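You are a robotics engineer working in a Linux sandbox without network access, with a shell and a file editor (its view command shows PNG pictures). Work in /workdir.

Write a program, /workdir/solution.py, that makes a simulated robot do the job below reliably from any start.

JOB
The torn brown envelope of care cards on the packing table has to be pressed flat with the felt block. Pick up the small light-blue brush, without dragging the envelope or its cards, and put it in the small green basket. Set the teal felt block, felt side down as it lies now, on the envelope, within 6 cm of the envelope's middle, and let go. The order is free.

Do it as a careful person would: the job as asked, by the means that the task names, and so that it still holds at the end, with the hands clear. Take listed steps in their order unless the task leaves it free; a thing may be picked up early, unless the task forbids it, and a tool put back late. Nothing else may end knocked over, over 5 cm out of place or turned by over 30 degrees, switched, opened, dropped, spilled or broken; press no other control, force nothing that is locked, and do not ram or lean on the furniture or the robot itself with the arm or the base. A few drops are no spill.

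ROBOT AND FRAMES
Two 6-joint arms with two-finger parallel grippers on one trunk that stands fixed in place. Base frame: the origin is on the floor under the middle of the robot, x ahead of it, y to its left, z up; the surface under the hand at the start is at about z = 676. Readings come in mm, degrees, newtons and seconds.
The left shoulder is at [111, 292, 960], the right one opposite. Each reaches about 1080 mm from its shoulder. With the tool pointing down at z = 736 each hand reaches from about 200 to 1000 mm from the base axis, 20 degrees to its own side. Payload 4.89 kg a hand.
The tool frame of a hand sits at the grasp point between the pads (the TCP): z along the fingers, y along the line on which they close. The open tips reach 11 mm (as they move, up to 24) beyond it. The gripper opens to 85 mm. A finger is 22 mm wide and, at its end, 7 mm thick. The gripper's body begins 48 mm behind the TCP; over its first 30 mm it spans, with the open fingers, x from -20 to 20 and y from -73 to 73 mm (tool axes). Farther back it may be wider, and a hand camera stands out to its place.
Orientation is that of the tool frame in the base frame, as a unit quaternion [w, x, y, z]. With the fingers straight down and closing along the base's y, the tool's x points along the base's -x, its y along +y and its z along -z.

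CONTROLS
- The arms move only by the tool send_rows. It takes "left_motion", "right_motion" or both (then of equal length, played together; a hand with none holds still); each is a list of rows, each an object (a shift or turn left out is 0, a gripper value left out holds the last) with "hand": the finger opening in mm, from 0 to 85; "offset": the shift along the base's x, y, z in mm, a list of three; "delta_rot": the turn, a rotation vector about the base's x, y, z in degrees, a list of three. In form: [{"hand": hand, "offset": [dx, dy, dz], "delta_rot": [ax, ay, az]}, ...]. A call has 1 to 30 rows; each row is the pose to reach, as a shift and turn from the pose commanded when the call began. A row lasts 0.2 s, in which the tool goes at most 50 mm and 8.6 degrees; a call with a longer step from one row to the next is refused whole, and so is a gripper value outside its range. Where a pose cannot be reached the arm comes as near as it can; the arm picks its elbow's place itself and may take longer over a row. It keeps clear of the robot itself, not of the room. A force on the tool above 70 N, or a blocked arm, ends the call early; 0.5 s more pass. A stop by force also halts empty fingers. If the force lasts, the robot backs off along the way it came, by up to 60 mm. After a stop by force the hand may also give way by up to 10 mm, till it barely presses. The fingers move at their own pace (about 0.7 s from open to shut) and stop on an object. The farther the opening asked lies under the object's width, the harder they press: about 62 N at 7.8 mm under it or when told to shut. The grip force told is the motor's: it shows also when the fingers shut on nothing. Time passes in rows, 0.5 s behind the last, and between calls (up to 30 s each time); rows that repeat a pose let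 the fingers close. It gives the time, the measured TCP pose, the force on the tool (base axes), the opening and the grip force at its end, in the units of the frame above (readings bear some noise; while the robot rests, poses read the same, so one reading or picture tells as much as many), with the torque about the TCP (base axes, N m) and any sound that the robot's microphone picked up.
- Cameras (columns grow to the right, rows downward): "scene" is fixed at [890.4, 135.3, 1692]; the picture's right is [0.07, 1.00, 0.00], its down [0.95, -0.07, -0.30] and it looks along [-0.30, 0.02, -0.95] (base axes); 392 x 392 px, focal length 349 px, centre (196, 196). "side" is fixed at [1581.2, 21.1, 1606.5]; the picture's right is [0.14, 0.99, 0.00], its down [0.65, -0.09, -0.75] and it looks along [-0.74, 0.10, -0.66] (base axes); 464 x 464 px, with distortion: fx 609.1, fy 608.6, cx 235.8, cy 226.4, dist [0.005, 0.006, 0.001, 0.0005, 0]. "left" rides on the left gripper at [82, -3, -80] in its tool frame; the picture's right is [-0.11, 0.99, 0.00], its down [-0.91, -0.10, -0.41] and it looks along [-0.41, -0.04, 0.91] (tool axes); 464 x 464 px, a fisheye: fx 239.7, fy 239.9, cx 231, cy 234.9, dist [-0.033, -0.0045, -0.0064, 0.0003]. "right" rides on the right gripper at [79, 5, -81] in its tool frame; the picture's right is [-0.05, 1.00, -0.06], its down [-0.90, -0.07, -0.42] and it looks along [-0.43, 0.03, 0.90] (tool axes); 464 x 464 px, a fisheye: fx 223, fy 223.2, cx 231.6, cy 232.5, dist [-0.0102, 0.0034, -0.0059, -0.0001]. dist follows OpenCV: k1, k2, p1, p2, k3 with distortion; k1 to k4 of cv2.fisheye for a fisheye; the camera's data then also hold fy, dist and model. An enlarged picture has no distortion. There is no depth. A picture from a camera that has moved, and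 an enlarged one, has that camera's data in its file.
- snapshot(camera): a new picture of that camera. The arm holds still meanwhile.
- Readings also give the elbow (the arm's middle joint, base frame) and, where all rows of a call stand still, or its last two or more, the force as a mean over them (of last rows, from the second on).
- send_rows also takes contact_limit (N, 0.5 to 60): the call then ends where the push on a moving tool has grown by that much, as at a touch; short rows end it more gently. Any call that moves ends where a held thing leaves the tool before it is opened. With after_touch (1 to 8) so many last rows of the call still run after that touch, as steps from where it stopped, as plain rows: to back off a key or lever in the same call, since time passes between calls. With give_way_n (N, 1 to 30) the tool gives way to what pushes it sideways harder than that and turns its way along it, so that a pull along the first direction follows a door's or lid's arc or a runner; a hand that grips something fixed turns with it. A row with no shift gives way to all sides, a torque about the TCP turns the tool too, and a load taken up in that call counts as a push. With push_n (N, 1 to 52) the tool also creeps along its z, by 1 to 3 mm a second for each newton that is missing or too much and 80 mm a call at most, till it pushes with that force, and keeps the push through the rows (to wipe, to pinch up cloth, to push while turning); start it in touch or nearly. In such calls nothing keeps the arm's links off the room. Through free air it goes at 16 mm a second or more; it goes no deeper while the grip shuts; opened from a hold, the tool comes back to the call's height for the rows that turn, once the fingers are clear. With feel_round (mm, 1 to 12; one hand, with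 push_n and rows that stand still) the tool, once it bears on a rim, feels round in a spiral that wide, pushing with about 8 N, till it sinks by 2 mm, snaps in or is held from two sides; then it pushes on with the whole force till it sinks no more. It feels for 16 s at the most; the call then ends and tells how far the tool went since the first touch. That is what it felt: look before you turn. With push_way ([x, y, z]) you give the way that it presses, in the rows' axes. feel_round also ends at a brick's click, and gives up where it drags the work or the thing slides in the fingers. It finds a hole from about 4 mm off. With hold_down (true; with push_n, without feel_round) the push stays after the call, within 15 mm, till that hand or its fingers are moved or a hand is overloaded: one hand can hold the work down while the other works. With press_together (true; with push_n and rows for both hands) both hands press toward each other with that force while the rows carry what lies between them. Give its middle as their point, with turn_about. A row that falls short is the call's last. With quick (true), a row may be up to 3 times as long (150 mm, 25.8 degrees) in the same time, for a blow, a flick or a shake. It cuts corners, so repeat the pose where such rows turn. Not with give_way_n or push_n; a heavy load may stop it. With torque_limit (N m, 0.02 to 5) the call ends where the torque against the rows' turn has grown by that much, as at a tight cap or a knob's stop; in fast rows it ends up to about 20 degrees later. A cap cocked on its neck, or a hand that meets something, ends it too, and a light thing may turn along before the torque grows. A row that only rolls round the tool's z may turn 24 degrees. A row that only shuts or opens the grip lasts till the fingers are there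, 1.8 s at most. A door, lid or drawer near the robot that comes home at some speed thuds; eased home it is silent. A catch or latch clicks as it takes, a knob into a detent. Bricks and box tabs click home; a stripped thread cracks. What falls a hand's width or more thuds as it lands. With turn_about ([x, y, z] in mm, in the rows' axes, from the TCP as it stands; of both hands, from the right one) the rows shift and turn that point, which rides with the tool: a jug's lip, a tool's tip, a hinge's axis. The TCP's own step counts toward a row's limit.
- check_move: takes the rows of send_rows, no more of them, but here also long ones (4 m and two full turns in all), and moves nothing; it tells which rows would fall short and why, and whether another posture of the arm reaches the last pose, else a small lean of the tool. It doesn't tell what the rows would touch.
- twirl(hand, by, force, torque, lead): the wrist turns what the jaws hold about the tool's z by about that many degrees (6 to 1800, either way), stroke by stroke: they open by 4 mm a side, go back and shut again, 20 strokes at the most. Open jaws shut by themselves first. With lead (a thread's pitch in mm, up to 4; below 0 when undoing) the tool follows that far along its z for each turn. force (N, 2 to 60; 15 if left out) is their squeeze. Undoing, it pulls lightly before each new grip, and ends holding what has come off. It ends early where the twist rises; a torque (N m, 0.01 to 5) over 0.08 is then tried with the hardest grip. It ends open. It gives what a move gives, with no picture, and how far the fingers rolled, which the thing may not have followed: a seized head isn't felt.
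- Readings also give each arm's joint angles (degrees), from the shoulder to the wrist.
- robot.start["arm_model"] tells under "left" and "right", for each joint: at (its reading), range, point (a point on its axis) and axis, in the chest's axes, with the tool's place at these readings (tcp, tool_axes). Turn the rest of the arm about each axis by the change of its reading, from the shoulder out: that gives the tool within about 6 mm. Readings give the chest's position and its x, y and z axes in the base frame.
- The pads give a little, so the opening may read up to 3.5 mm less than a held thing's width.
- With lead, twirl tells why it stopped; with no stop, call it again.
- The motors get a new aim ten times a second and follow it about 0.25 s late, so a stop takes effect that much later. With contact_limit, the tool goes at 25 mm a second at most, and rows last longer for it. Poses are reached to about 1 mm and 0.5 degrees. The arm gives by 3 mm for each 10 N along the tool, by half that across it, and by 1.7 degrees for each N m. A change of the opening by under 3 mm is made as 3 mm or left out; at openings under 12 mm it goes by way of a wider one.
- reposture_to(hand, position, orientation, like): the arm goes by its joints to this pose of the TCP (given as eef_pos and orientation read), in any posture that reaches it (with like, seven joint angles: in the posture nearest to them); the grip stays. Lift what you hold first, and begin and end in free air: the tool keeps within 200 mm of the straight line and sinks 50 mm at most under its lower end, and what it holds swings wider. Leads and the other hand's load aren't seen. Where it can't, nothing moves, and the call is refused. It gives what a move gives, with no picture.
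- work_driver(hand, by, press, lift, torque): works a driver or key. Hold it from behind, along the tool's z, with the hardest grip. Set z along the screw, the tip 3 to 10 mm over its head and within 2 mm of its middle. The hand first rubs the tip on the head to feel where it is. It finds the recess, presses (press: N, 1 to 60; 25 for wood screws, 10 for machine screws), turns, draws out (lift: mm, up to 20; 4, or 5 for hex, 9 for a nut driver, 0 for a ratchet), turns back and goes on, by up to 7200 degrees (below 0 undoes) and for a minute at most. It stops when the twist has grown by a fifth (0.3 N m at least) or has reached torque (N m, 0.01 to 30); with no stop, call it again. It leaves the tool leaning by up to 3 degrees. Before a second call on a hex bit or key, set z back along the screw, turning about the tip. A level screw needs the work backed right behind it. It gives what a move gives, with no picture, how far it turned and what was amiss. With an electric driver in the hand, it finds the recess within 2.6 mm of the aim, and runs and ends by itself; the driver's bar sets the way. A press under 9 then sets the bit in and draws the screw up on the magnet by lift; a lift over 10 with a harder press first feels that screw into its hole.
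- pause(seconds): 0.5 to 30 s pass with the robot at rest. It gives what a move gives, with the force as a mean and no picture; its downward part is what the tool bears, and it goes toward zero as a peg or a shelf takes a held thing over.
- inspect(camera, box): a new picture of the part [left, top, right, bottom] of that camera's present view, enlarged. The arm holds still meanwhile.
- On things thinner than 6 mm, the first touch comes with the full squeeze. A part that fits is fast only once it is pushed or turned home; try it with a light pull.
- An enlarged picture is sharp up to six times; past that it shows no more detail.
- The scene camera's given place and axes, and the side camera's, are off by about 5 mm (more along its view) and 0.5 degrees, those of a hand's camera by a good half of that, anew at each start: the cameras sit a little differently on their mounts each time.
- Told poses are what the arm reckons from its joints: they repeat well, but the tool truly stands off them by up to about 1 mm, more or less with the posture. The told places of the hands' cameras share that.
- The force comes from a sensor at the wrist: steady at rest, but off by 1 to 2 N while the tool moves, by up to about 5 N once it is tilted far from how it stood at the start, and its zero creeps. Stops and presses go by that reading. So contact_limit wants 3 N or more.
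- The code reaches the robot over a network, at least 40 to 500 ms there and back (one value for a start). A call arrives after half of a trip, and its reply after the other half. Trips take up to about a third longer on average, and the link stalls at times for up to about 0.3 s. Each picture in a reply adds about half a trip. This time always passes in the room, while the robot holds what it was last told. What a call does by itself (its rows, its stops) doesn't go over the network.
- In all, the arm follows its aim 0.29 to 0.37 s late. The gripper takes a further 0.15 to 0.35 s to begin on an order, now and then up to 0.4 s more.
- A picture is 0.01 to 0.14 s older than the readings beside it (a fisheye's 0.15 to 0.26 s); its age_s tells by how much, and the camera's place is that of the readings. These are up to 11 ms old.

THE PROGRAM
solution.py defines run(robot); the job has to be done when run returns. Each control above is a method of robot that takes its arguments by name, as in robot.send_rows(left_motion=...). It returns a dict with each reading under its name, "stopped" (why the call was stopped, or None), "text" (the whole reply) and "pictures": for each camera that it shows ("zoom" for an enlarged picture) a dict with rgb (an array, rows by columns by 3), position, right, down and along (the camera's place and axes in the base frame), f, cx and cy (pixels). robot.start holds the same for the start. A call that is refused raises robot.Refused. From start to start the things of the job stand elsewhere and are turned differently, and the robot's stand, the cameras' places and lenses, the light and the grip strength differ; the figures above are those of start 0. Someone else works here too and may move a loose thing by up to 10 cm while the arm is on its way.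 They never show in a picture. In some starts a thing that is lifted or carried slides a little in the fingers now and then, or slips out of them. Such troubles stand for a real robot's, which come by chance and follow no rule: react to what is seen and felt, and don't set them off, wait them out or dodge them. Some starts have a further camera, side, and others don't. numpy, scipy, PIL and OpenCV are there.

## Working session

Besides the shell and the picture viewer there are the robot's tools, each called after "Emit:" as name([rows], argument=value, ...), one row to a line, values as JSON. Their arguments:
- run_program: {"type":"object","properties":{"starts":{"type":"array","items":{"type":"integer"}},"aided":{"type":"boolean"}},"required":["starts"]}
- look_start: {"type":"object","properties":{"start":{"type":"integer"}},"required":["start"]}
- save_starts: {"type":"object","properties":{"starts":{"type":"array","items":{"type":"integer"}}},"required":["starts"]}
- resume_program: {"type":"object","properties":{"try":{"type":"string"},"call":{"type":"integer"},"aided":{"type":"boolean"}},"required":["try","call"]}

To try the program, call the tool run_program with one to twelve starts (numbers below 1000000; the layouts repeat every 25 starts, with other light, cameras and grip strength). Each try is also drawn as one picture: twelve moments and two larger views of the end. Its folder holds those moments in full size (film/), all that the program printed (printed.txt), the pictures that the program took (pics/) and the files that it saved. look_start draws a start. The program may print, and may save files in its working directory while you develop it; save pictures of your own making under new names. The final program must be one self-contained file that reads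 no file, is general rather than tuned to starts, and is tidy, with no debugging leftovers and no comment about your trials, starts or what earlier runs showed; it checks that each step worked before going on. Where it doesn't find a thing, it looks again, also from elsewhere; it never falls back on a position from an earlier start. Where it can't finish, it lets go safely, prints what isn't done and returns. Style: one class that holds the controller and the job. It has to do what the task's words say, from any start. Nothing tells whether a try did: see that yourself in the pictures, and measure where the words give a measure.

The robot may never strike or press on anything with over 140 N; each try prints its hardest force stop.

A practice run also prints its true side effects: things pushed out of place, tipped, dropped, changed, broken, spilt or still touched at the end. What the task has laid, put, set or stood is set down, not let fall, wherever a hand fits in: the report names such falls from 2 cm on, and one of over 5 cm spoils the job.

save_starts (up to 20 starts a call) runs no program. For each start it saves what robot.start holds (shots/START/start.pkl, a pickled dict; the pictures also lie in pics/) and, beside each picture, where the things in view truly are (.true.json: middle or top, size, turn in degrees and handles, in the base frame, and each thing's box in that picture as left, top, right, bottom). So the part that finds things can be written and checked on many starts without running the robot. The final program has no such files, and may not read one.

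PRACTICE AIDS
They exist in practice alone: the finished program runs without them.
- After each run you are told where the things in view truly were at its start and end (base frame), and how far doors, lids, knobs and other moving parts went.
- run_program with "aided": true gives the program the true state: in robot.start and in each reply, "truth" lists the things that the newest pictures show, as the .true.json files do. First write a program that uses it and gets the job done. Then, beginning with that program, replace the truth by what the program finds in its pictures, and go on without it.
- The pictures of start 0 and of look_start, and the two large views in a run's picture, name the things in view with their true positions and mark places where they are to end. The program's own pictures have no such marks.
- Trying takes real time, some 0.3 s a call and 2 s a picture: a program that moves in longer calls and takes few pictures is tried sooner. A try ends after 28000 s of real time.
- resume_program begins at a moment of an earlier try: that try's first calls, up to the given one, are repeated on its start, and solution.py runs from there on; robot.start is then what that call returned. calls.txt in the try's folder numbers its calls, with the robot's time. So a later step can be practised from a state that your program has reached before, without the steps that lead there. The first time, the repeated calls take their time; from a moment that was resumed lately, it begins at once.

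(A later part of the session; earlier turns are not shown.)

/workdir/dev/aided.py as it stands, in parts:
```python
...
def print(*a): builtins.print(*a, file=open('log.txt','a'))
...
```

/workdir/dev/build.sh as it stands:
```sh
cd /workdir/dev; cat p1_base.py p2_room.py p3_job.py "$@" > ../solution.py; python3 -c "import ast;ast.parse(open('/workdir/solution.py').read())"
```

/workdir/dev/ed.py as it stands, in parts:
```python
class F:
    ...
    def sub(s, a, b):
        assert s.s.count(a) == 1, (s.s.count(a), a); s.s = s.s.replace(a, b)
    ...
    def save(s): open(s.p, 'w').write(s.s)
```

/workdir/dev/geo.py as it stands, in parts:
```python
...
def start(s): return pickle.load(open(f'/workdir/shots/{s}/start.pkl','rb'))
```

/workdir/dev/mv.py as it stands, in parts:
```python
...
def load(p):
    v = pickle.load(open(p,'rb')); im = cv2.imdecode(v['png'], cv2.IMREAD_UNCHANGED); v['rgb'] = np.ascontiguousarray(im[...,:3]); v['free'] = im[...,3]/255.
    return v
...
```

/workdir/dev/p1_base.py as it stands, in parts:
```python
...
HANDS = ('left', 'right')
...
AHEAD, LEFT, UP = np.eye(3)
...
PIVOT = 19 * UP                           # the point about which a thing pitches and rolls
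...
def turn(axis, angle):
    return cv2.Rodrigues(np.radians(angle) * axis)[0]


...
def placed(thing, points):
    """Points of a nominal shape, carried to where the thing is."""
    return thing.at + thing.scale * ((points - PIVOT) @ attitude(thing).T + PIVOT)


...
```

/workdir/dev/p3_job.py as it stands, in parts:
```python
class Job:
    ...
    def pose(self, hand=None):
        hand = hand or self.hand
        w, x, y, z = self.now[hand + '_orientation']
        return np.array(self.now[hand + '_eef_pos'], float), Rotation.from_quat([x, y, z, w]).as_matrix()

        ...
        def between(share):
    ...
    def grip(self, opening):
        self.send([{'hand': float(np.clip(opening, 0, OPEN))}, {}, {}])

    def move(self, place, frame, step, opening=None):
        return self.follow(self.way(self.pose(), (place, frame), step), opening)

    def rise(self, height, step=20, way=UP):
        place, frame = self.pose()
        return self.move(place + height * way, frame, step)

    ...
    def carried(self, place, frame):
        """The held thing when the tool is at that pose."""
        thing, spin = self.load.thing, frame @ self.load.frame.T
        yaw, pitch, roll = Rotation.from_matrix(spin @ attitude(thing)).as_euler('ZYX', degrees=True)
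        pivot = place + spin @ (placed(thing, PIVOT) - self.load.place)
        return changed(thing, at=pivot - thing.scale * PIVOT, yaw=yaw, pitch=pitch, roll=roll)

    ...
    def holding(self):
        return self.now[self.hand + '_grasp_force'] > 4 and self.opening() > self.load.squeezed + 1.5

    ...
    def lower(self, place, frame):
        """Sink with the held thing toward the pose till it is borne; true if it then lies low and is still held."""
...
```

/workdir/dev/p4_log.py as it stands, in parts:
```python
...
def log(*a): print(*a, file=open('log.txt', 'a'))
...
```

```bash
cd /workdir/dev; cat p3_job.py
```

```text
class Job:
    """Controls the robot and does the job."""

    def __init__(self, robot):
        self.robot = robot
        self.now = dict(robot.start)
        self.fixed_cameras = [name for name in robot.start['pictures'] if name not in HANDS]
        self.arms = {hand: self.measure_arm(hand) for hand in HANDS}
        self.hand = HANDS[0]        # the hand at work
        self.load = None            # what that hand holds, and the tool's pose when it was last seen
        self.table = None
        self.pillows = np.zeros((0, 3))
        self.things = {}            # where each thing was last seen
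        self.scales = defaultdict(list)   # every measurement of each thing's size
        self.mistaken = []          # sightings that a closer look did not bear out
        self.unseen = []            # places at which the lowered hand did not see its thing
        self.done = set()

    # ------------------------------------------------------------ the arms

    def pose(self, hand=None):
        hand = hand or self.hand
        w, x, y, z = self.now[hand + '_orientation']
        return np.array(self.now[hand + '_eef_pos'], float), Rotation.from_quat([x, y, z, w]).as_matrix()

    def opening(self, hand=None):
        return float(np.clip(self.now[(hand or self.hand) + '_grip_width'], 0, OPEN))

    def measure_arm(self, hand):
        """Link lengths and the camera's place on the tool, from the start readings."""
        model = self.robot.start['arm_model'][hand]
        point, axis = np.array(model['point']), np.array(model['axis'])
        x, _, z = np.array(model['tool_axes'])
        hinge, sense = axis[1], np.sign(axis[6] @ z)
        link = unit(np.cross(z, hinge))
        place, frame = self.pose(hand)
        return SimpleNamespace(
            base=point[0] + self.now['chest position'], side=(point[5] - point[0]) @ hinge,
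            upper=np.linalg.norm(np.cross(point[3] - point[1], hinge)),
            fore=np.linalg.norm(np.cross(point[4] - point[3], hinge)),
            link=(point[6] - point[5]) @ link, tool=(model['tcp'] - point[5]) @ z, sense=sense,
            zero=model['at'][6] - sense * np.degrees(np.arctan2(np.cross(link, x) @ z, link @ x)),
            camera=(self.robot.start['pictures'][hand]['position'] - place) @ frame,
            camera_error=np.zeros(3), camera_trust=0.4)

    def posture(self, hand, place, frame):
        """How the arm stands for a tool pose; slack is what the elbow could still stretch."""
        arm, x, z = self.arms[hand], frame[:, 0], frame[:, 2]
        wrist = place - arm.tool * z - arm.base
        heading = np.arctan2(wrist[1], wrist[0]) - np.arcsin(np.clip(arm.side / np.hypot(*wrist[:2]), -1, 1))
        hinge = np.array([-np.sin(heading), np.cos(heading), 0])
        link = unit(np.cross(z, hinge))
        span = wrist - arm.link * link - arm.side * hinge
        roll = wrap(arm.zero + arm.sense * np.degrees(np.arctan2(-link @ frame[:, 1], link @ x)))
        slack = arm.upper + arm.fore - np.linalg.norm(span)
        return SimpleNamespace(heading=np.degrees(heading), hinge=hinge, wrist=wrist, span=span, roll=roll,
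                               slack=slack, possible=3 < slack < 600 and abs(roll) < 171)

    def strain(self, hand, place, frame):
        """A cost for working at this pose and over it: infinite out of reach, nil well inside it."""
        cost = 0
        for rise in (0, HOVER):
            posture = self.posture(hand, place + rise * UP, frame)
            if not posture.possible:
                return np.inf
            cost = max(cost, 0.8 * (30 - posture.slack), 0.2 * (posture.slack - 480), 0.5 * (abs(posture.roll) - 160))
        return cost

    def arm_balls(self, hand, place, frame, opening):
        """Balls that fill the gripper and the arm at a tool pose."""
        arm, posture = self.arms[hand], self.posture(hand, place, frame)
        gripper = gripper_balls(opening, arm.camera)
        length = np.linalg.norm(posture.span)
        along = (length ** 2 + arm.upper ** 2 - arm.fore ** 2) / (2 * length)
        across = np.sqrt(max(arm.upper ** 2 - along ** 2, 0))
        elbow = (along * posture.span + across * np.cross(posture.span, posture.hinge)) / length
        aside = arm.side * posture.hinge
        links = ((aside, elbow + aside, 9, 58), (elbow, posture.span, 10, 46),
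                 (posture.span, posture.span + aside, 4, 48), (posture.span + aside, posture.wrist, 3, 48))
        return np.vstack([np.c_[place + gripper[:, :3] @ frame.T, gripper[:, 3]]]
                         + [np.c_[arm.base + np.linspace(a, b, n), np.full(n, r)] for a, b, n, r in links])

    def way(self, start, end, step):
        """Tool poses from start to end, one for each row, that keep the elbow and the wrist in their ranges."""
        arm = self.arms[self.hand]
        first, last = self.posture(self.hand, *start), self.posture(self.hand, *end)
        change = Rotation.from_matrix(end[1] @ start[1].T).as_quat()
        by_joints = arm.sense * (first.roll - last.roll) + last.heading - first.heading
        yaw = by_joints + wrap(2 * np.degrees(np.arctan2(change[2], change[3])) - by_joints)
        lean = Rotation.from_matrix(turn(UP, -yaw) @ end[1] @ start[1].T).as_rotvec(degrees=True)

        def between(share):
            frame = turn(UP, share * yaw) @ turn(lean, share) @ start[1]
            outward, hinge, _ = turn(UP, first.heading + share * (last.heading - first.heading)).T
            place = arm.base + arm.side * hinge + arm.link * unit(np.cross(frame[:, 2], hinge)) + arm.tool * frame[:, 2]
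            rise = start[0][2] + share * (end[0][2] - start[0][2]) - place[2]
            reach = (1 - share) * np.hypot(*first.span[:2]) + share * np.hypot(*last.span[:2])
            most = np.sqrt(max((arm.upper + arm.fore - 3.5) ** 2 - rise ** 2, 0))
            return place + rise * UP + min(reach, most) * outward, frame

        length = 8 * np.linalg.norm(np.diff([between(i / 8)[0] for i in range(9)], axis=0), axis=1).max()
        count = int(max(length / step, (abs(yaw) + np.linalg.norm(lean)) / 8))
        shares = np.cumsum([0.3, 0.65, *[1] * count, 0.65, 0.3] if step > CREEP else [1] * (count + 1))
        return [between(share) for share in shares / shares[-1]]

    # ------------------------------------------------------------ moving

    @staticmethod
    def rows(start, poses):
        """Rows for poses as seen from start; their turns run on past half a turn."""
        rows, last = [], np.zeros(3)
        for place, frame in poses:
            spin = Rotation.from_matrix(frame @ start[1].T).as_rotvec(degrees=True)
            last = spin - 360 * unit(spin) if np.linalg.norm(spin - last) > 180 else spin
            rows.append({'offset': (place - start[0]).tolist(), 'delta_rot': last.tolist()})
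        return rows

    def send(self, rows, **limits):
        """Play rows with the hand at work; true if nothing stopped them."""
        reply = self.robot.send_rows(**{self.hand + '_motion': rows}, **limits)
        self.now.update(reply)
        return not reply['stopped']

    def follow(self, poses, opening=None, **limits):
        """Go through the poses; true if the tool got to the last one unhindered."""
        start = self.pose()
        for first in range(0, len(poses), 30):
            part = poses[first:first + 30]
            rows = self.rows(start, part)
            if opening is not None:
                rows[0]['hand'] = float(opening)
            if not self.send(rows, **limits) or np.linalg.norm(self.pose()[0] - part[-1][0]) > 6:
                return False
            start = self.pose()
        return True

    def grip(self, opening):
        self.send([{'hand': float(np.clip(opening, 0, OPEN))}, {}, {}])

    def move(self, place, frame, step, opening=None):
        return self.follow(self.way(self.pose(), (place, frame), step), opening)

    def rise(self, height, step=20, way=UP):
        place, frame = self.pose()
        return self.move(place + height * way, frame, step)

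    def feel_down(self, place, frame, slow, force=TOUCH):
        """Sink to a pose, slowly over the last stretch; true if something was met on the way."""
        here = self.pose()
        near = (place + min(slow, max(here[0][2] - place[2] - 1, 0)) * UP, frame)
        return not self.follow(self.way(here, near, CREEP) + self.way(near, (place, frame), 2), contact_limit=force)

    def obstacles(self, hand, without=None):
        """Points on the pillows, on the things of the job and on the other arm where it parks."""
        points = [surface_points(thing) for name, thing in self.things.items() if name not in ('envelope', without)]
        other = self.arm_balls(OTHER[hand], *self.parking(OTHER[hand]), OPEN) + [0, 0, 0, 25]
        return cKDTree(np.vstack([shell(other), self.pillows + self.table * UP, *points]))

    @staticmethod
    def gap(obstacles, balls):
        """The least distance between the balls and the obstacles, up to 40."""
        return min(40.0, float((obstacles.query(balls[:, :3], distance_upper_bound=100)[0] - balls[:, 3]).min()))

    def carried(self, place, frame):
        """The held thing when the tool is at that pose."""
        thing, spin = self.load.thing, frame @ self.load.frame.T
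        yaw, pitch, roll = Rotation.from_matrix(spin @ attitude(thing)).as_euler('ZYX', degrees=True)
        pivot = place + spin @ (placed(thing, PIVOT) - self.load.place)
        return changed(thing, at=pivot - thing.scale * PIVOT, yaw=yaw, pitch=pitch, roll=roll)

    def load_balls(self, place, frame):
        """Balls that fill the held thing at that pose of the tool, also if it sags in the fingers."""
        thing = self.carried(place, frame)
        sagged = [changed(thing, at=thing.at - share * SLIDE * UP, pitch=thing.pitch + share * DROOP[thing.kind])
                  for share in (0, 0.5, 1)]
        return np.vstack([balls_of(each) for each in sagged])

    def headroom(self, place, frame):
        """How far the held thing is over the table at that pose of the tool, even if it sags."""
        balls = self.load_balls(place, frame)
        return float((balls[:, 2] - balls[:, 3]).min()) - self.table

    def room_along(self, poses, obstacles):
        """The room that the arm and its load have on a way; the arm has to keep 10 mm more."""
        opening = self.opening() if self.load else OPEN
        balls = [self.arm_balls(self.hand, *pose, opening) + [0, 0, 0, 10] for pose in poses]
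        balls += [self.load_balls(*pose) for pose in poses if self.load]
        beyond = any(not self.posture(self.hand, *pose).possible for pose in poses[3:])
        return self.gap(obstacles, np.vstack(balls)) - 100 * beyond

    def route(self, place, frame):
        """The lowest way to a pose that is clear of the things on the table, else the clearest one."""
        obstacles = self.obstacles(self.hand, without=self.load and self.load.thing.kind)
        start, end, best = self.pose(), (place, frame), None
        detours = (0, 70, -70, 140, -140) if self.load else (0,)
        for rise, aside in sorted(itertools.product((0, 30, 60, 100, 150, 220), detours),
                                  key=lambda choice: 5 * choice[0] + abs(choice[1])):
            up, over = (start[0] + rise * UP, start[1]), (place + max(0, start[0][2] + rise - place[2]) * UP, frame)
            if start[0][2] - place[2] > 150 > rise:
                up, over = start, (place + (rise + 60) * UP, frame)
            across = self.way(up, over, STRIDE)
            if aside:
                middle = across[len(across) // 2]
                middle = (middle[0] + aside * unit(np.cross(UP, place - start[0] + 1e-3)), middle[1])
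                across = self.way(up, middle, STRIDE) + self.way(middle, over, STRIDE)
            room = self.room_along(across, obstacles)
            if best is None or room > best[0] + 2:
                best = (room, up, across, over)
            if room >= CLEAR - 2:
                break
        _, up, poses, over = best
        if up[0][2] > start[0][2]:
            poses = self.way(start, up, STRIDE) + poses
        if over[0][2] > place[2]:
            poses = poses + self.way(over, end, STRIDE)
        return poses

    def travel(self, place, frame, opening=None):
        return self.follow(self.route(place, frame), opening)

    def in_reach(self, poses):
        """Ask the robot, which also minds its own body, whether the hand can go through the poses."""
        picked = [poses[i] for i in np.linspace(0, len(poses) - 1, min(len(poses), 16)).round().astype(int)]
        reply = self.robot.check_move(**{self.hand + '_motion': self.rows(self.pose(), picked)})
        return 'fall short' not in reply['text']

    def parking(self, hand):
        """A pose high up on the hand's own side, with its camera on the table."""
        return np.array([480, np.copysign(330, self.arms[hand].base[1]), self.table + 400]), tool_frame(0)

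    def parked(self, hand):
        return np.linalg.norm(self.pose(hand)[0] - self.parking(hand)[0]) < 40

    def park(self, *hands):
        for hand in hands:
            if not self.parked(hand):
                self.hand = hand
                self.travel(*self.parking(hand), OPEN)

    def engage(self, hand):
        """Make this the hand at work, with the other one out of its way."""
        self.park(OTHER[hand])
        self.hand = hand

    # ------------------------------------------------------------ looking

    def view_of(self, camera, picture):
        """A view in which the robot is left out, and a hand camera's mount error is undone."""
        if camera in HANDS:
            error = self.pose(camera)[1] @ self.arms[camera].camera_error
            picture = {**picture, 'position': picture['position'] - error}
        balls = [self.arm_balls(hand, *self.pose(hand), self.opening(hand)) for hand in HANDS]
        return make_view(picture, np.vstack(balls))

    def look(self, camera=None):
        camera = camera or self.hand
        return self.view_of(camera, self.robot.snapshot(camera=camera)['pictures'][camera])

    def look_past_load(self):
        """See how the held thing hangs now, and return the hand camera's view without it."""
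        view, held = self.look(), self.carried(*self.pose())
        if held.kind == 'brush':
            seen = best_fit([changed(held, pitch=held.pitch + more) for more in (0, 20, 40)], view, ('yaw', 'pitch'))
            tipped = seen.quality > KINDS['brush'].least and seen.pitch > held.pitch + 6
        else:
            starts = [changed(held, at=held.at - 0.4 * abs(more) * UP, pitch=held.pitch + more, roll=0)
                      for more in (0, 18, -18)]
            seen = best_fit(starts, view, ('x', 'y', 'z', 'pitch'))
            tipped = seen.quality > 0.8 and abs(seen.pitch - held.pitch) > 10 and not self.load.thing.roll
        if tipped:
            held = self.load.thing = seen
            self.load.place, self.load.frame = self.pose()
< truncated lines 273-476 >
... is none."""
        obstacles, wall = self.obstacles(hand, without=thing.kind), cKDTree(surface_points(self.things['basket']))
        ways = holds(thing) + [way for way in nudges(thing) if self.can_slide(thing, NUDGE * unit(way.stroke), obstacles)]
        options, onward = [], {}
        for way, lean in itertools.product(ways, range(-50, 51, 5)):
            frame = tool_frame(thing.yaw + way.twist, lean)
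            # The pads' axis meets the spot 8 mm from the tips.
            tips = way.spot + 8 * frame[:, 2]
            tips[2] = thing.at[2] + way.low + 10 * abs(frame[2, 0])
            place = tips - tip_reach(way.width) * frame[:, 2]
            swing = abs(self.posture(hand, place, frame).roll - self.now[hand + '_joint angles'][6])
            cost = way.cost + abs(lean) + 0.5 * max(lean, 0) + 0.03 * swing + self.strain(hand, place, frame)
            options.append(changed(way, thing=thing, hand=hand, place=place, frame=frame, cost=cost))

        def extra(grasp):
            balls = np.vstack([self.arm_balls(hand, grasp.place, grasp.frame, grasp.width + share * grasp.spare)
                               for share in (0, 0.5, 1)])
            stroke = [] if grasp.stroke is None else list(np.linspace(0 * UP, grasp.stroke, 12))
            # The hand comes and goes straight from above or, to get under the basket's rim, along its fingers.
            for back in (UP, grasp.frame[:, 2] / grasp.frame[2, 2]):
                grasp.back, sweep = back, stroke + [height * back for height in (0, 15, 30, 45)]
                from_wall = min(self.gap(wall, balls + np.r_[shift, 0]) for shift in sweep)
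                if from_wall > 8:
                    break
            if from_wall < 1:
                return np.inf
            eye = grasp.place + grasp.frame @ self.arms[hand].camera
            hidden = self.gap(wall, np.c_[np.linspace(eye, placed(thing, 10 * UP), 24), np.full(24, 5)]) < 0
            cost = self.crowding(min(from_wall, self.room_at(obstacles, balls))) + 30 * hidden
            if grasp.stroke is not None:
                return cost + self.strain(hand, grasp.place + grasp.stroke, grasp.frame)
            key = grasp.place.tobytes() + grasp.frame.tobytes()
            if key not in onward:
                onward[key] = self.placing(grasp, obstacles)
            return cost + (onward[key].cost if onward[key] else np.inf)

        return self.cheapest(options, extra)

    def placing(self, grasp, obstacles):
        """The best tool pose at which a thing, so held, rests in its goal; None if there is none."""
        thing, goal = grasp.thing, self.things[GOALS[grasp.thing.kind]]
        rests, height, roll = [], self.support(goal.at), thing.roll
        if thing.kind == 'brush':
            for flip, skew, shift in itertools.product((0, 180), (0, 15, -15, 30, -30), (0, 5, 10, 15, 20)):
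                yaw = goal.yaw + flip + skew
                head = goal.at + (shift - (HANDLE - HEAD / 2) / 2 * thing.scale) * turn(UP, yaw)[:, 0]
                rests.append((head, yaw, 0.1 * abs(skew) + 0.2 * shift))
        else:
            inward = unit((self.arms[grasp.hand].base - goal.at) * [1, 1, 0])
            for yaw, short in itertools.product(range(0, 360, 15), (10, 22, 34)):
                rests.append((goal.at + short * inward, goal.yaw + yaw, short - 10 + 0.05 * abs(wrap(yaw, 90))))
            if roll:
                # A block that lay on its side is stood on an edge, past its balance, and tips onto its felt.
                height, roll = height + 7, np.copysign(35, roll)
        options, wrist = [], self.posture(grasp.hand, *(self.pose() if self.load else (grasp.place, grasp.frame))).roll
        for (at, yaw, cost), droop in itertools.product(rests, {0, thing.pitch}):
            rest = changed(thing, at=np.r_[at[:2], height], yaw=yaw, pitch=0, roll=roll)
            spin = attitude(changed(rest, pitch=droop)) @ attitude(thing).T
            place, frame = placed(rest, PIVOT) + spin @ (grasp.place - placed(thing, PIVOT)), spin @ grasp.frame
            cost += abs(droop) + self.strain(grasp.hand, place, frame)
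            if cost < np.inf:
                cost += (0.15 if self.load else 0.03) * abs(self.posture(grasp.hand, place, frame).roll - wrist)
                options.append(SimpleNamespace(thing=rest, place=place, frame=frame, cost=cost))

        def extra(option):
            balls = self.arm_balls(grasp.hand, option.place, option.frame, grasp.width + LET_GO)
            return self.crowding(min(self.room_at(obstacles, balls), self.gap(obstacles, balls_of(option.thing))))

        return self.cheapest(options, extra)

    # ------------------------------------------------------------ taking and putting

    def approach(self, name):
        """Bring an open hand over the thing, ready to take it; true if it got there."""
        grasps = filter(None, (self.best_grasp(self.things[name], hand) for hand in HANDS))
        for grasp in sorted(grasps, key=lambda grasp: grasp.cost + 25 * self.parked(grasp.hand)):
            self.engage(grasp.hand)
            poses = self.route(grasp.place + HOVER * UP, grasp.frame)
            if self.in_reach(poses + [(grasp.place, grasp.frame)]):
                return self.follow(poses, OPEN)
        raise RuntimeError(f'the {name} is out of reach')

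    def sight(self, name, leniency):
        """Look at the thing and what is round it from where the hand is; None if it isn't seen."""
        view = self.look()
        for other, thing in list(self.things.items()):
            if other != name and apart(thing.at, view['position']) < 260:
                self.track(other, [view], -0.08)
        return self.track(name, [view], leniency)

    def holding(self):
        return self.now[self.hand + '_grasp_force'] > 4 and self.opening() > self.load.squeezed + 1.5

    def is_near(self, place, frame):
        """Whether the tool stands about over that pose."""
        return apart(self.pose()[0], place) < 28 and np.trace(self.pose()[1].T @ frame) > 2.9

    def line_up(self, name):
        """Move over the thing till the hand camera shows it under the fingers; the grasp, or None."""
        for _ in range(4):
            thing = self.sight(name, 0.1)
            if not thing:
                self.mistaken.append(self.things[name])
                self.search(name, self.things[name].at)
                return None
            grasp = self.best_grasp(thing, self.hand)
            if not grasp or self.is_near(grasp.place, grasp.frame):
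                return grasp
            if not self.travel(grasp.place + HOVER * UP, grasp.frame):
                return None
        return None

    def nudge(self, grasp):
        """Slide a thing out along the basket's wall, so that the open hand gets round it."""
        if not self.feel_down(grasp.place, grasp.frame, 4):
            end = (grasp.place + grasp.stroke, grasp.frame)
            self.follow(self.way(self.pose(), end, CREEP), contact_limit=2 * TOUCH)
            self.move(grasp.place, grasp.frame, 15)
        self.rise(HOVER, way=grasp.back)

    def lift(self, grasp):
        """Sink round a thing and, if it is still there, grip and raise it; true if it is in the hand."""
        met = self.feel_down(grasp.place, grasp.frame, 4)
        thing, (place, frame) = grasp.thing, self.pose()
        # One that was lost from sight down here, and yet has not moved, is only shaded or hidden.
        if all(apart(thing.at, old) > 6 for old in self.unseen):
            thing = self.find(thing.kind, [self.look()], thing.at, 0.2, rolls=[thing.roll])
        lost = not thing or apart(thing.at, grasp.thing.at) > 12
        if lost:
            self.unseen.append(grasp.thing.at)
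        if lost or place[2] > grasp.place[2] + 8:
            self.rise(HOVER, way=grasp.back)
            return False
        if met or apart(thing.at, grasp.thing.at) > 3:
            self.move(place + np.r_[(thing.at - grasp.thing.at)[:2], 6 * met], frame, CREEP)
        grasp.thing, grasp.squeezed = thing, grasp.width - SQUEEZE
        self.grip(grasp.squeezed)
        grasp.place, grasp.frame = self.pose()
        self.load = grasp
        if self.holding():
            grasp.width = self.opening()
            self.rise(CLEAR - self.headroom(*self.pose()), 10, grasp.back)
        if not self.holding():
            self.let_go()
        return self.load is not None

    def take(self, name):
        """Make one attempt at picking a thing up, looking again at every stage; true if it is in the hand."""
        grasp = self.approach(name) and self.line_up(name)
        if not grasp or not self.move(grasp.place + 60 * grasp.back, grasp.frame, 15, grasp.width + grasp.spare):
            return False
        if grasp.stroke is not None:
            self.nudge(grasp)
        elif self.lift(grasp):
            return True
        self.search(name, self.things[name].at)
        return False

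    def let_go(self):
        """Open the fingers a little, draw the hand back and up, and open it wide."""
        thing, self.load = self.carried(*self.pose()), None
        self.things[thing.kind] = rolled(thing, 0, self.support(thing.at))
        self.grip(self.opening() + LET_GO)
        place, frame = self.pose()
        back = (place - 20 * frame[:, 2], frame)
        up = (back[0] + max(20, self.table + 160 - back[0][2]) * UP, frame)
        self.follow(self.way((place, frame), back, CREEP) + self.way(back, up, 20))
        self.grip(OPEN)

    def lower(self, place, frame):
        """Sink with the held thing toward the pose till it is borne; true if it then lies low and is still held."""
        def held_over(height):
            return self.holding() and self.pose()[0][2] > place[2] + height

        if self.feel_down(place - 10 * UP, frame, 28) and held_over(5):
            self.bears(place - 10 * UP, frame)
        if self.load.thing.kind == 'block' and not self.load.thing.roll and held_over(12):
            self.feel_down(place, frame, 60, SETTLE)
        return self.holding() and not held_over(30)

    def put(self, name):
        """Carry the held thing to its goal and lower it; true if it rests there, still held."""
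        goal = GOALS[name]
        height = CLEAR + (BASKET[2] * self.things[goal].scale if goal == 'basket' else PAPER)

        def planned():
            plan = self.holding() and self.placing(self.load, self.obstacles(self.hand, without=name))
            if plan:
                plan.over = (plan.place + (height - self.headroom(plan.place, plan.frame)) * UP, plan.frame)
            return plan

        for _ in range(5):
            plan = planned()
            if not plan:
                return False
            if not self.travel(*plan.over):
                continue
            if not (self.track(goal, [self.look_past_load()], 0.2)
                    or self.track(goal, self.enlarged([self.things[goal].at]), 0.1)):
                return False
            plan = planned()
            if plan and self.is_near(*plan.over) and self.move(*plan.over, 15) and self.lower(plan.place, plan.frame):
                return True
            if self.holding() and self.headroom(*self.pose()) < height - 3:
                self.rise(height - self.headroom(*self.pose()))
        return False

    def put_aside(self):
        """Set what is held on free table, or failing that on whatever is under it, and let go."""
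        if self.holding():
            place, frame = self.pose()
            spot = np.r_[self.bare_spot([])[0][:2], place[2] + CLEAR - self.headroom(place, frame)]
            if self.strain(self.hand, spot, frame) < np.inf:
                self.travel(spot, frame)
        if self.holding():
            place, frame = self.pose()
            self.lower(place + (self.table - self.carried(place, frame).at[2]) * UP, frame)
        self.let_go()

    def in_place(self, name):
        """Whether the thing, as last seen, lies where the job wants it."""
        thing, goal = self.things[name], self.things[GOALS[name]]
        if name == 'brush':
            return within(placed(thing, np.array([[-HEAD / 2, 0, 12], [HANDLE, 0, 7]])), goal, BASKET_FLOOR + 16)
        return not thing.roll and apart(thing.at, goal.at) < 45

    def shift(self, name):
        """Make one attempt at taking a thing to its goal, and see where it is afterwards."""
        if self.take(name):
            stranded = not self.put(name) and self.holding()
            if stranded:
                self.put_aside()
            else:
                self.let_go()
            if not self.sight(name, 0):
                self.search(name, self.things[name].at)
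            if stranded:
                self.search(GOALS[name], self.things[GOALS[name]].at)
        if self.in_place(name):
            self.done.add(name)

    def review(self):
        """With the hands parked, see that what was done still holds."""
        self.park(*HANDS)
        for name in sorted(self.done):
            self.done.remove(name)
            pair = (GOALS[name], name)
            place = self.things[GOALS[name]].at
            views = self.enlarged([place])[:1]
            if not (all(self.track(each, views) for each in pair) and self.in_place(name)):
                views = self.look_over(place)
                for each in pair:
                    if not self.track(each, views, 0.1):
                        self.search(each, place)
            if self.in_place(name):
                self.done.add(name)

    def work(self):
        self.survey()
        grasps = {hand: self.best_grasp(self.things['brush'], hand) for hand in HANDS}
        self.engage(min(HANDS, key=lambda hand: grasps[hand].cost if grasps[hand] else np.inf))
        self.touch_table()
        attempts = dict.fromkeys(CARRIED, 10)
        while any(attempts[name] and name not in self.done for name in CARRIED):
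            for name in CARRIED:
                while attempts[name] and name not in self.done:
                    attempts[name] -= 1
                    try:
                        self.shift(name)
                    except (RuntimeError, self.robot.Refused) as trouble:
                        print(f'Trouble with the {name}: {trouble}')
                        attempts[name] //= 2
                        if self.load:
                            self.put_aside()
            self.review()

    def run(self):
        try:
            self.work()
        except (RuntimeError, self.robot.Refused) as trouble:
            print(f'Stopping: {trouble}')
        try:
            if self.load:
                self.put_aside()
            if self.table:
                self.park(*HANDS)
        except self.robot.Refused as trouble:
            print(f'The hands could not be cleared: {trouble}')
        for name, task in (('brush', 'the brush in the basket'), ('block', 'the felt block on the envelope')):
            print(f"{'Done' if name in self.done else 'Not done'}: {task}.")


def run(robot):
    Job(robot).run()
```

```bash
cd /workdir/dev; sed -n 268,480p p3_job.py
```

```text
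            seen = best_fit(starts, view, ('x', 'y', 'z', 'pitch'))
            tipped = seen.quality > 0.8 and abs(seen.pitch - held.pitch) > 10 and not self.load.thing.roll
        if tipped:
            held = self.load.thing = seen
            self.load.place, self.load.frame = self.pose()
        return make_view(view, np.r_[view['balls'], balls_of(held)])

    def enlarged(self, places):
        """Enlarged views of these places from the fixed cameras."""
        views = []
        for camera, place in itertools.product(self.fixed_cameras, places):
            whole = self.robot.start['pictures'][camera]
            pixel, inside = project(whole, place)
            size = min(whole['rgb'].shape[:2])
            half = int(min(230 * whole['f'] / np.linalg.norm(place - whole['position']), size / 2))
            if inside:
                column, row = (int(value) for value in np.clip(pixel, half, size - half))
                reply = self.robot.inspect(camera=camera, box=[column - half, row - half, column + half, row + half])
                views.append(self.view_of(camera, reply['pictures']['zoom']))
        return views

    def find(self, name, views, near=None, leniency=0.0, rolls=None):
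        """Look for a thing in the views, round near or all over the table, and note it if it is there."""
        kind, known = KINDS[name], self.things.get(name)
        middle = np.array([*(WORK_MIDDLE if near is None else near[:2]), self.table])
        scales = [float(np.median(self.scales[name]))] if known else [0.9, 1.0, 1.1]
        found = []
        for view in views:
            starts = guesses(name, view, middle, WORK_HALF if near is None else 170, scales)
            if known and near is not None:
                starts.append(changed(known, scale=scales[0]))
            for start, roll in itertools.product(starts, rolls or kind.rolls):
                thing = fit(rolled(start, roll, self.support(start.at) if name in CARRIED else self.table), view)
                if not roll and thing.shown > 0.97 and thing.quality > 0.3:
                    thing = fit(thing, view, ('x', 'y', 'yaw', 'scale'))
                thing.score = score(thing, view)
                if near is None:
                    refuted = any(old.kind == name and apart(old.at, thing.at) < 30 for old in self.mistaken)
                    thing.score -= 0.2 * refuted + 0.3 * (1 - thing.shown)
                found.append(thing)
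        best = max(found, key=lambda thing: thing.score, default=None)
        if not best or best.score < kind.least - leniency:
            return None
        if not known or best.scale != scales[0]:
            self.scales[name].append(best.scale)
        self.things[name] = best
        return best

    def track(self, name, views, leniency=0.0):
        return self.find(name, views, self.things[name].at, leniency)

    def support(self, place):
        """The height of what a thing at that place lies on."""
        basket, envelope = self.things.get('basket'), self.things.get('envelope')
        if basket and within(place, basket, BASKET_FLOOR):
            return self.table + BASKET_FLOOR[2] * basket.scale
        return self.table + PAPER * bool(envelope and within(place, envelope, ENVELOPE + 40))

    def look_over(self, place):
        """Bring a hand camera over a place, or as near as it gets, and return its view."""
        options, obstacles = [], {hand: self.obstacles(hand) for hand in HANDS}
        for hand, yaw, lean, short in itertools.product(HANDS, range(0, 360, 30), (0, -25), (0, 80, 160)):
            arm, frame = self.arms[hand], tool_frame(yaw, lean)
            eye = np.r_[place[:2] - short * unit((place - arm.base)[:2]), self.table + 310]
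            pose = (eye - frame @ arm.camera, frame)
            posture = self.posture(hand, *pose)
            if posture.possible and abs(posture.roll) < 160:
                swing = abs(posture.roll - self.posture(hand, *self.pose(hand)).roll)
                crowding = self.crowding(self.gap(obstacles[hand], self.arm_balls(hand, *pose, OPEN)))
                options.append((short - lean + 0.2 * swing + crowding + 100 * self.parked(hand), hand, pose))
        if not options:
            return []
        _, hand, pose = min(options, key=lambda option: option[0])
        self.engage(hand)
        self.travel(*pose, OPEN)
        return [self.look()]

    def vantages(self, name, last):
        """Sets of views in which to seek a thing, from the cheapest to a sweep of the whole table."""
        spots = [np.array([WORK_MIDDLE[0] + x, WORK_MIDDLE[1] + y, self.table])
                 for x in (-190, 170) for y in (0, 300, -300)]
        if last is not None:
            yield self.enlarged([last])
            yield self.look_over(last)
        yield [self.look(camera) for camera in (*self.fixed_cameras, *HANDS)]
        self.park(*HANDS)
        yield self.enlarged(spots) if name == 'brush' else [self.look(camera) for camera in self.fixed_cameras]
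        for spot in spots:
            yield self.look_over(spot)

    def search(self, name, hint=None):
        """Find a thing whose place is not known, looking from more and more places."""
        seen = []
        for views in self.vantages(name, hint):
            seen += views
            if self.find(name, views):
                return
        if not self.find(name, seen, leniency=0.17):
            raise RuntimeError(f'the {name} is nowhere to be seen')

    # ------------------------------------------------------------ getting to know the place

    def survey(self):
        """Find the table's rough height, the pillows and the four things of the job."""
        views = [self.view_of(*item) for item in self.robot.start['pictures'].items()]
        table, match = table_height(views)
        if match < 0.22:
            for hand in HANDS:
                self.hand = hand
                self.rise(60)
            views += [self.look(camera) for camera in (*self.fixed_cameras, *HANDS)]
            table, match = table_height(views)
            if match < 0.12:
                raise RuntimeError('the table is not recognised')
        self.table, self.pillows = table, pillow_points(views, table)
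        for name in ('basket', 'envelope', 'block'):
            if not self.find(name, views):
                self.search(name)
        self.search('brush', self.things['envelope'].at)

    def calibrate_camera(self):
        """Measure the hand camera's mount error on the shut fingertips, with the tool upright."""
        arm, (place, frame) = self.arms[self.hand], self.pose()
        tips = lying('fingertips', place + tip_reach(0) * frame[:, 2], np.degrees(np.arctan2(frame[1, 0], frame[0, 0])))
        starts = [changed(tips, at=tips.at + [x, y, 0]) for x in (-3, 3) for y in (-3, 3)]
        seen = best_fit(starts, make_view(self.look(), ()), ('x', 'y'))
        if seen.quality > arm.camera_trust and apart(seen.at, tips.at) < 10:
            arm.camera_error = arm.camera_error + (seen.at - tips.at) @ frame
            arm.camera_trust = seen.quality

    def bare_spot(self, tried):
        """A place of free table between the basket and the envelope that the upright hand can touch."""
        envelope, obstacles, frame = self.things['envelope'], self.obstacles(self.hand), tool_frame(0)
        middle = (self.things['basket'].at + envelope.at) / 2
        options = []
        for x, y in itertools.product(range(-150, 31, 30), range(-60, 181, 30)):
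            place = np.array([middle[0] + x, middle[1] + y, self.table + tip_reach(0)])
            if not within(place, envelope, ENVELOPE + 100) and all(apart(place, old) > 50 for old in tried):
                room = self.gap(obstacles, self.arm_balls(self.hand, place, frame, 0) + [0, 0, 0, 20])
                options.append((0.1 * np.hypot(x, y) - room + self.strain(self.hand, place, frame), place))
        return min(options, key=lambda option: option[0])[1], frame

    def touch_table(self):
        """Get the table's exact height with a light touch of the shut fingers."""
        tried = []
        for _ in range(5):
            place, frame = self.bare_spot(tried)
            tried.append(place)
            if not self.travel(place + 90 * UP, frame, 0):
                continue
            self.calibrate_camera()
            view = self.look()
            for name in ('basket', 'block'):
                self.find(name, [view], place)
            if self.gap(self.obstacles(self.hand), self.arm_balls(self.hand, place, frame, 0)) < 8:
                continue
            met = self.feel_down(place - 35 * UP, frame, 60) and self.bears(place - 35 * UP, frame)
            height = self.pose()[0][2] - tip_reach(0)
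            self.rise(100)
            if met and height < self.table + 24:
                for thing in self.things.values():
                    thing.at[2] += height - self.table
                self.table = height
                return
        raise RuntimeError('the table could not be felt')

    def bears(self, place, frame):
        """After a touch, sink on toward the pose to tell a firm support from a false alarm."""
        for _ in range(4):
            before = self.pose()[0][2]
            if not self.feel_down(place, frame, 60):
                return False
            if before - self.pose()[0][2] < 1.5:
                break
        return True

    # ------------------------------------------------------------ planning

    @staticmethod
    def cheapest(options, extra):
        """The best option once extra(option), which is slow to reckon, is added to its cost."""
        best, bound = None, np.inf
        for option in sorted(options, key=lambda option: option.cost):
            if option.cost >= bound:
                break
            option.cost += extra(option)
            if option.cost < bound:
                best, bound = option, option.cost
        return best

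    def room_at(self, obstacles, balls):
        """The room that an arm has from the obstacles, and its bulky parts from the table."""
        bulky = balls[balls[:, 3] > 15]
        return min(self.gap(obstacles, balls), (bulky[:, 2] - bulky[:, 3]).min() - self.table - 15)

    @staticmethod
    def crowding(room):
        """A cost for having so little room."""
        return 2 * max(0, 10 - room) + 10 * max(0, 2 - room)

    def can_slide(self, thing, way, obstacles):
        """Whether a thing lies beside the basket, with bare and free table along that way."""
        balls = [balls_of(changed(thing, at=thing.at + share * way)) for share in np.linspace(0, 1, 8)]
        rooms = [self.gap(obstacles, each) for each in balls]
        return (within(thing.at, self.things['basket'], BASKET + 130) and min(rooms) > min(rooms[0], 0) - 10
                and all(self.support(ball[:3]) == self.table for ball in np.vstack(balls)))

    def best_grasp(self, thing, hand):
        """The best way for a hand to take a thing, or else to slide it free; None if there is none."""
        obstacles, wall = self.obstacles(hand, without=thing.kind), cKDTree(surface_points(self.things['basket']))
        ways = holds(thing) + [way for way in nudges(thing) if self.can_slide(thing, NUDGE * unit(way.stroke), obstacles)]
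        options, onward = [], {}
        for way, lean in itertools.product(ways, range(-50, 51, 5)):
```

```bash
cd /workdir/dev; cat p4_log.py p5_sab.py p6_sab.py sm.py; cat ed.py
```

```text
# ======== development logging (not part of the final program)
import pickle, time, re
def log(*a): print(*a, file=open('log.txt', 'a'))
def ts(t): return None if t is None else f"{t.kind} {np.round(t.at,1).tolist()} yaw {wrap(t.yaw):.0f} roll {t.roll} sc {t.scale:.2f} q {t.quality:.2f} sh {t.shown:.2f}"
def short(v):
    if isinstance(v, np.ndarray): return np.round(v).tolist() if v.size < 5 else ''
    if isinstance(v, (str, int, float, bool, type(None), np.bool_)): return v
    return ''
class Dev(Job):
    n = 0
    def send(s, rows, **kw):
        ok = super().send(rows, **kw); r = s.now; h = s.hand
        extra = [re.sub('the force on the tool changed by.*', 'touch', l)[:150] for l in r['text'].split('\n') if not l.startswith(('left_', 'right_', 'chest', 't:', 'left joints', 'right joints'))]
        log('   ', r['t'], h, len(rows), r[h + '_eef_pos'], 'w', r[h + '_grip_width'], r[h + '_grasp_force'], *extra); return ok
    def view_of(s, camera, picture):
        v = super().view_of(camera, picture); s.n += 1; v['id'] = f'{s.n:02d}{camera}'
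        pickle.dump({**{k: x for k, x in v.items() if k not in ('layers', 'rgb')}, 'png': cv2.imencode('.png', np.dstack([v['rgb'], (v['layers'][..., 3] * 255).astype(np.uint8)]))[1]}, open(f"v{v['id']}.pkl", 'wb')); return v
    def in_reach(s, poses):
        ok = super().in_reach(poses)
        if not ok:
            picked = [poses[i] for i in np.linspace(0, len(poses) - 1, min(len(poses), 16)).round().astype(int)]
            log('  NOREACH', s.hand, len(poses), s.now[s.hand + '_joint angles'], [round(s.posture(s.hand, *p).roll) for p in picked], s.robot.check_move(**{s.hand + '_motion': s.rows(s.pose(), picked)})['text'][:900])
        return ok
    def find(s, name, views, near=None, leniency=0.0, rolls=None):
        t = super().find(name, views, near, leniency, rolls); log('  find', name, [v['id'] for v in views], 'far' if near is None else 'near', ts(t)); return t
    def best_grasp(s, thing, hand):
        t0 = time.process_time(); g = super().best_grasp(thing, hand)
        if g: log('  grasp', g.hand, 'cost %.0f room %.0f lean %.0f twist %.0f open %.0f camz %.0f' % (g.cost, g.low, np.degrees(np.arccos(np.clip(-g.frame[2, 2], -1, 1))), wrap(np.degrees(np.arctan2(-g.frame[0, 1], g.frame[1, 1])) - thing.yaw), g.width + g.spare, (g.frame @ s.arms[g.hand].camera)[2]), '%.1fs' % (time.process_time() - t0), '' if g.width else 'NUDGE')
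        return g
    def look_past_load(s):
        a = s.carried(*s.pose()); v = super().look_past_load(); b = s.carried(*s.pose())
        log('  held', v['id'], 'pitch %.0f -> %.0f dyaw %.0f' % (a.pitch, b.pitch, wrap(b.yaw - a.yaw))); return v
    def lower(s, place, frame):
        r = super().lower(place, frame); log('  lowered', r, 'high by %.1f' % (s.pose()[0][2] - place[2])); return r
def wrapm(n):
    f = getattr(Job, n)
    def g(s, *a, **k):
        log('>', n, *[short(x) for x in a]); r = f(s, *a, **k); log('<', n, short(r), *(['table', s.table] if n in ('survey', 'touch_table') else []), *([s.arms[s.hand].camera_error.round(1), round(s.arms[s.hand].camera_trust, 2)] if n == 'calibrate_camera' else [])); return r
    setattr(Dev, n, g)
for n_ in 'survey touch_table calibrate_camera search take put put_aside review look_over nudge'.split():
    if hasattr(Job, n_): wrapm(n_)
def run(robot): Dev(robot).run()


# ======== stress test (not part of the final program)
DROP = {'brush': 2, 'block': 1}
MISPLACE = True
TIP = False
class Sab(Dev):
    def __init__(s, robot):
        super().__init__(robot)
        s.rng = np.random.default_rng(int(robot.start['pictures']['scene']['rgb'].sum()) % 100000)
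        s.drops = dict(DROP); s.input = False; s.moved = set()
        if s.rng.random() < 0.6: s.fixed_cameras = ['scene']; robot.start['pictures'].pop('side', None)
    def misplace(s, name):
        if MISPLACE and name not in s.moved:
            s.moved.add(name)
            if s.rng.random() < 0.5:
                a = s.rng.uniform(0, 360) if name != 'brush' else s.rng.uniform(90, 200)
                s.things[name] = changed(s.things[name], at=s.things[name].at + 100 * turn(UP, a)[:, 0], yaw=s.things[name].yaw + s.rng.uniform(-30, 30)); log('SAB misplace', name, round(a))
    tipped = False
    def tip(s):
        s.tipped = True; s.shallow = True; s.drops['block'] = 0
        if Dev.take(s, 'block'):
            place, frame = s.pose(); t = s.carried(place, frame); p = placed(t, PIVOT); best = None
            for a in (60, -60):
                for yaw in range(-90, 91, 15):
                    spin = turn(UP, yaw) @ turn(attitude(t)[:, 0], a); pose = (p + spin @ (place - p), spin @ frame); low = (pose[0] + (s.table + 7 - t.at[2]) * UP, pose[1])
                    c = s.strain(s.hand, *low) + s.crowding(s.room_at(s.obstacles(s.hand, 'block'), s.arm_balls(s.hand, *low, 50))) - 50 * pose[1][:, 2] @ unit(p - s.arms[s.hand].base)
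                    if best is None or c < best[0]: best = (c, pose, low)
            log('SAB tip', round(best[0])); s.move(*best[1], 20); s.feel_down(best[2][0] - 10 * UP, best[2][1], 20); s.let_go(); s.search('block', s.things['block'].at)
        s.shallow = False
    shallow = False
    def best_grasp(s, thing, hand):
        g = super().best_grasp(thing, hand)
        if g and s.shallow: g.place = g.place + 18 * UP
        return g
    def take(s, name):
        if TIP and name == 'block' and not s.tipped: s.tip()
        s.misplace(name); return super().take(name)
    def put(s, name):
        if not s.drops[name]: s.misplace(GOALS[name])
        s.input = True; r = super().put(name); s.input = False; return r
    def send(s, rows, **kw):
        if s.input and s.load and len(rows) > 3 and s.drops[s.load.thing.kind]:
            s.drops[s.load.thing.kind] -= 1
            k = int(s.rng.integers(0, int(len(rows) * 0.65))); rows = rows[:k + 5]; rows[k] = {**rows[k], 'hand': float(s.load.width + 8)}
            log('SAB drop at', k); super().send(rows, **kw); super().send([{'hand': float(s.load.squeezed)}]); return False
        return super().send(rows, **kw)
def run(robot): Sab(robot).run()


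# ======== stress test (not part of the final program): drop things right beside the basket
class Sab(Dev):
    def __init__(s, robot):
        super().__init__(robot)
        s.rng = np.random.default_rng(int(robot.start['pictures']['scene']['rgb'].sum()) % 100000)
        s.drops = {'brush': 2, 'block': 1}
    def put(s, name):
        if not s.drops[name]: return super().put(name)
        s.drops[name] -= 1
        b = s.things['basket']; place, frame = s.pose(); t = s.carried(place, frame); opts = []
        for k in range(4):
            n = turn(UP, b.yaw + 90 * k)[:, 0]; half = BASKET[k % 2] / 2 * b.scale
            mid = b.at + (half + (s.rng.uniform(12, 26) if name == 'brush' else s.rng.uniform(22, 30))) * n + s.rng.uniform(-20, 20) * np.cross(UP, n)
            for flip in (90, -90):
                yaw = b.yaw + 90 * k + flip + s.rng.uniform(-12, 12); spin = turn(UP, yaw - t.yaw)
                at = mid - (35 if name == 'brush' else 0) * turn(UP, yaw)[:, 0]; at[2] = s.table + (85 if name == 'brush' else 62)
                pose = (at + spin @ (place - t.at), spin @ frame)
                opts.append((s.strain(s.hand, *pose) - 100 * n @ unit(s.things['envelope'].at + 100 * LEFT - b.at) + s.rng.uniform(0, 20), pose))
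        pose = min(opts, key=lambda o: o[0])[1]
        s.travel(pose[0] + 50 * UP, pose[1]); s.move(*pose, 15); log('SAB drop beside'); s.grip(s.load.width + 10); s.grip(s.load.squeezed); return False
def run(robot): Sab(robot).run()
import sys,glob,re
for d in sorted(glob.glob(f'/workdir/runs/{sys.argv[1]}_start*'),key=lambda d:int(d.split('start')[-1])):
    L=open(d+'/log.txt').read().split('\n');out=[];g=''
    for i,l in enumerate(L):
        if l.startswith('  grasp'): m=re.search(r'grasp (.)\w+ cost (\S+) room (\S+) lean (\S+) twist (\S+)',l);g='%s c%s z%s L%s T%s'%m.groups()
        if l.startswith('< take'): out.append('['+g+']' if 'True' in l else 'TAKEFAIL')
        if l.startswith('  held'):
            a,b=re.search(r'pitch (\S+) -> (\S+)',l).groups()
            if abs(float(a)-float(b))>1: out.append('droop'+b)
        if l.startswith('  lowered'): out.append(('low' if 'True' in l else 'LOWFAIL')+l.split()[-1])
        if l.startswith('SAB'): out.append('*'+''.join(l.split()[1:3]))
        if 'left the tool' in l: out.append('SLIP')
        if 'NOREACH' in l: out.append('NOREACH')
        if 'out of reach' in l: out.append('REACH')
        if re.match('> (put_aside|look_over|nudge)',l): out.append(l.split()[1].upper())
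        if l.startswith('> search') and i>5: out.append('SEARCH'+l.split()[2])
        if l.startswith('< calibrate'): out.append('cal'+l.split()[-1])
        if re.search(r'roll -?[1-9]',l): out.append(l.split()[1][:2]+re.search(r'roll (\S+)',l)[1])
    q=[float(x) for x in re.findall(r"find brush \['\d+(?:left|right)'\].* q (\S+)",'\n'.join(L))]
    print(d.split('start')[-1],'' if 'side' in L[1] else 'NOSIDE',*out,'qb',min(q))
class F:
    def __init__(s, p): s.p = '/workdir/dev/' + p; s.s = open(s.p).read()
    def sub(s, a, b):
        assert s.s.count(a) == 1, (s.s.count(a), a); s.s = s.s.replace(a, b)
    def between(s, a, b, new):
        i = s.s.index(a); j = s.s.index(b, i); s.s = s.s[:i] + new + s.s[j:]
    def save(s): open(s.p, 'w').write(s.s)
```

```bash
cd /workdir/dev; cat > e.py <<'E'
from ed import F
f=F('p3_job.py')
f.between("        self.hand = HANDS[0]        #","        self.done = set()","""        self.hand = HANDS[0]                # the hand at work
        self.load = None                    # what that hand holds, and the tool's pose when it was last seen
        self.table = None
        self.pillows = np.zeros((0, 3))
        self.things = {}                    # where each thing was last seen
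        self.scales = defaultdict(list)     # every measurement of each thing's size
        self.mistaken = []                  # sightings that a closer look did not bear out
        self.unseen = []                    # places at which the lowered hand did not see its thing
""")
f.sub("""            stranded = not self.put(name) and self.holding()
            if stranded:
""","""            stranded = not self.put(name) and self.holding()
            if not self.holding():
                print(f'The {name} slipped out of the fingers.')
            if stranded:
""")
f.save()
E
python3 e.py
cat > p7_sab.py <<'E'


# ======== stress test (not part of the final program): the block hangs tipped without the program knowing
class Sab(Dev):
    once = False
    def put(s, name):
        if name == 'block' and not s.once:
            s.once = True
            rng = np.random.default_rng(int(s.robot.start['pictures']['scene']['rgb'].sum()) % 100000)
            s.rise(40)
            place, frame = s.pose(); t = s.carried(place, frame); p = placed(t, PIVOT)
            a = rng.choice([-1, 1]) * rng.uniform(13, 22)
            log('SAB tilt', round(a))
            # set down, regrip with a leant hand, and pretend that the hand was not leant
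            s.lower(s.load.place, s.load.frame); s.grip(s.load.width + 12)
            place, frame = s.pose(); p = placed(s.carried(place, frame), PIVOT)
            spin = turn(frame[:, 1], a)
            s.move(p + spin @ (place - p) + 4 * UP, spin @ frame, 10); s.grip(s.load.squeezed); s.rise(60)
            s.move(place + 60 * UP, frame, 10)
        return super().put(name)
def run(robot): Sab(robot).run()
E
sh build.sh p4_log.py p7_sab.py
```

```text
(no output)
```

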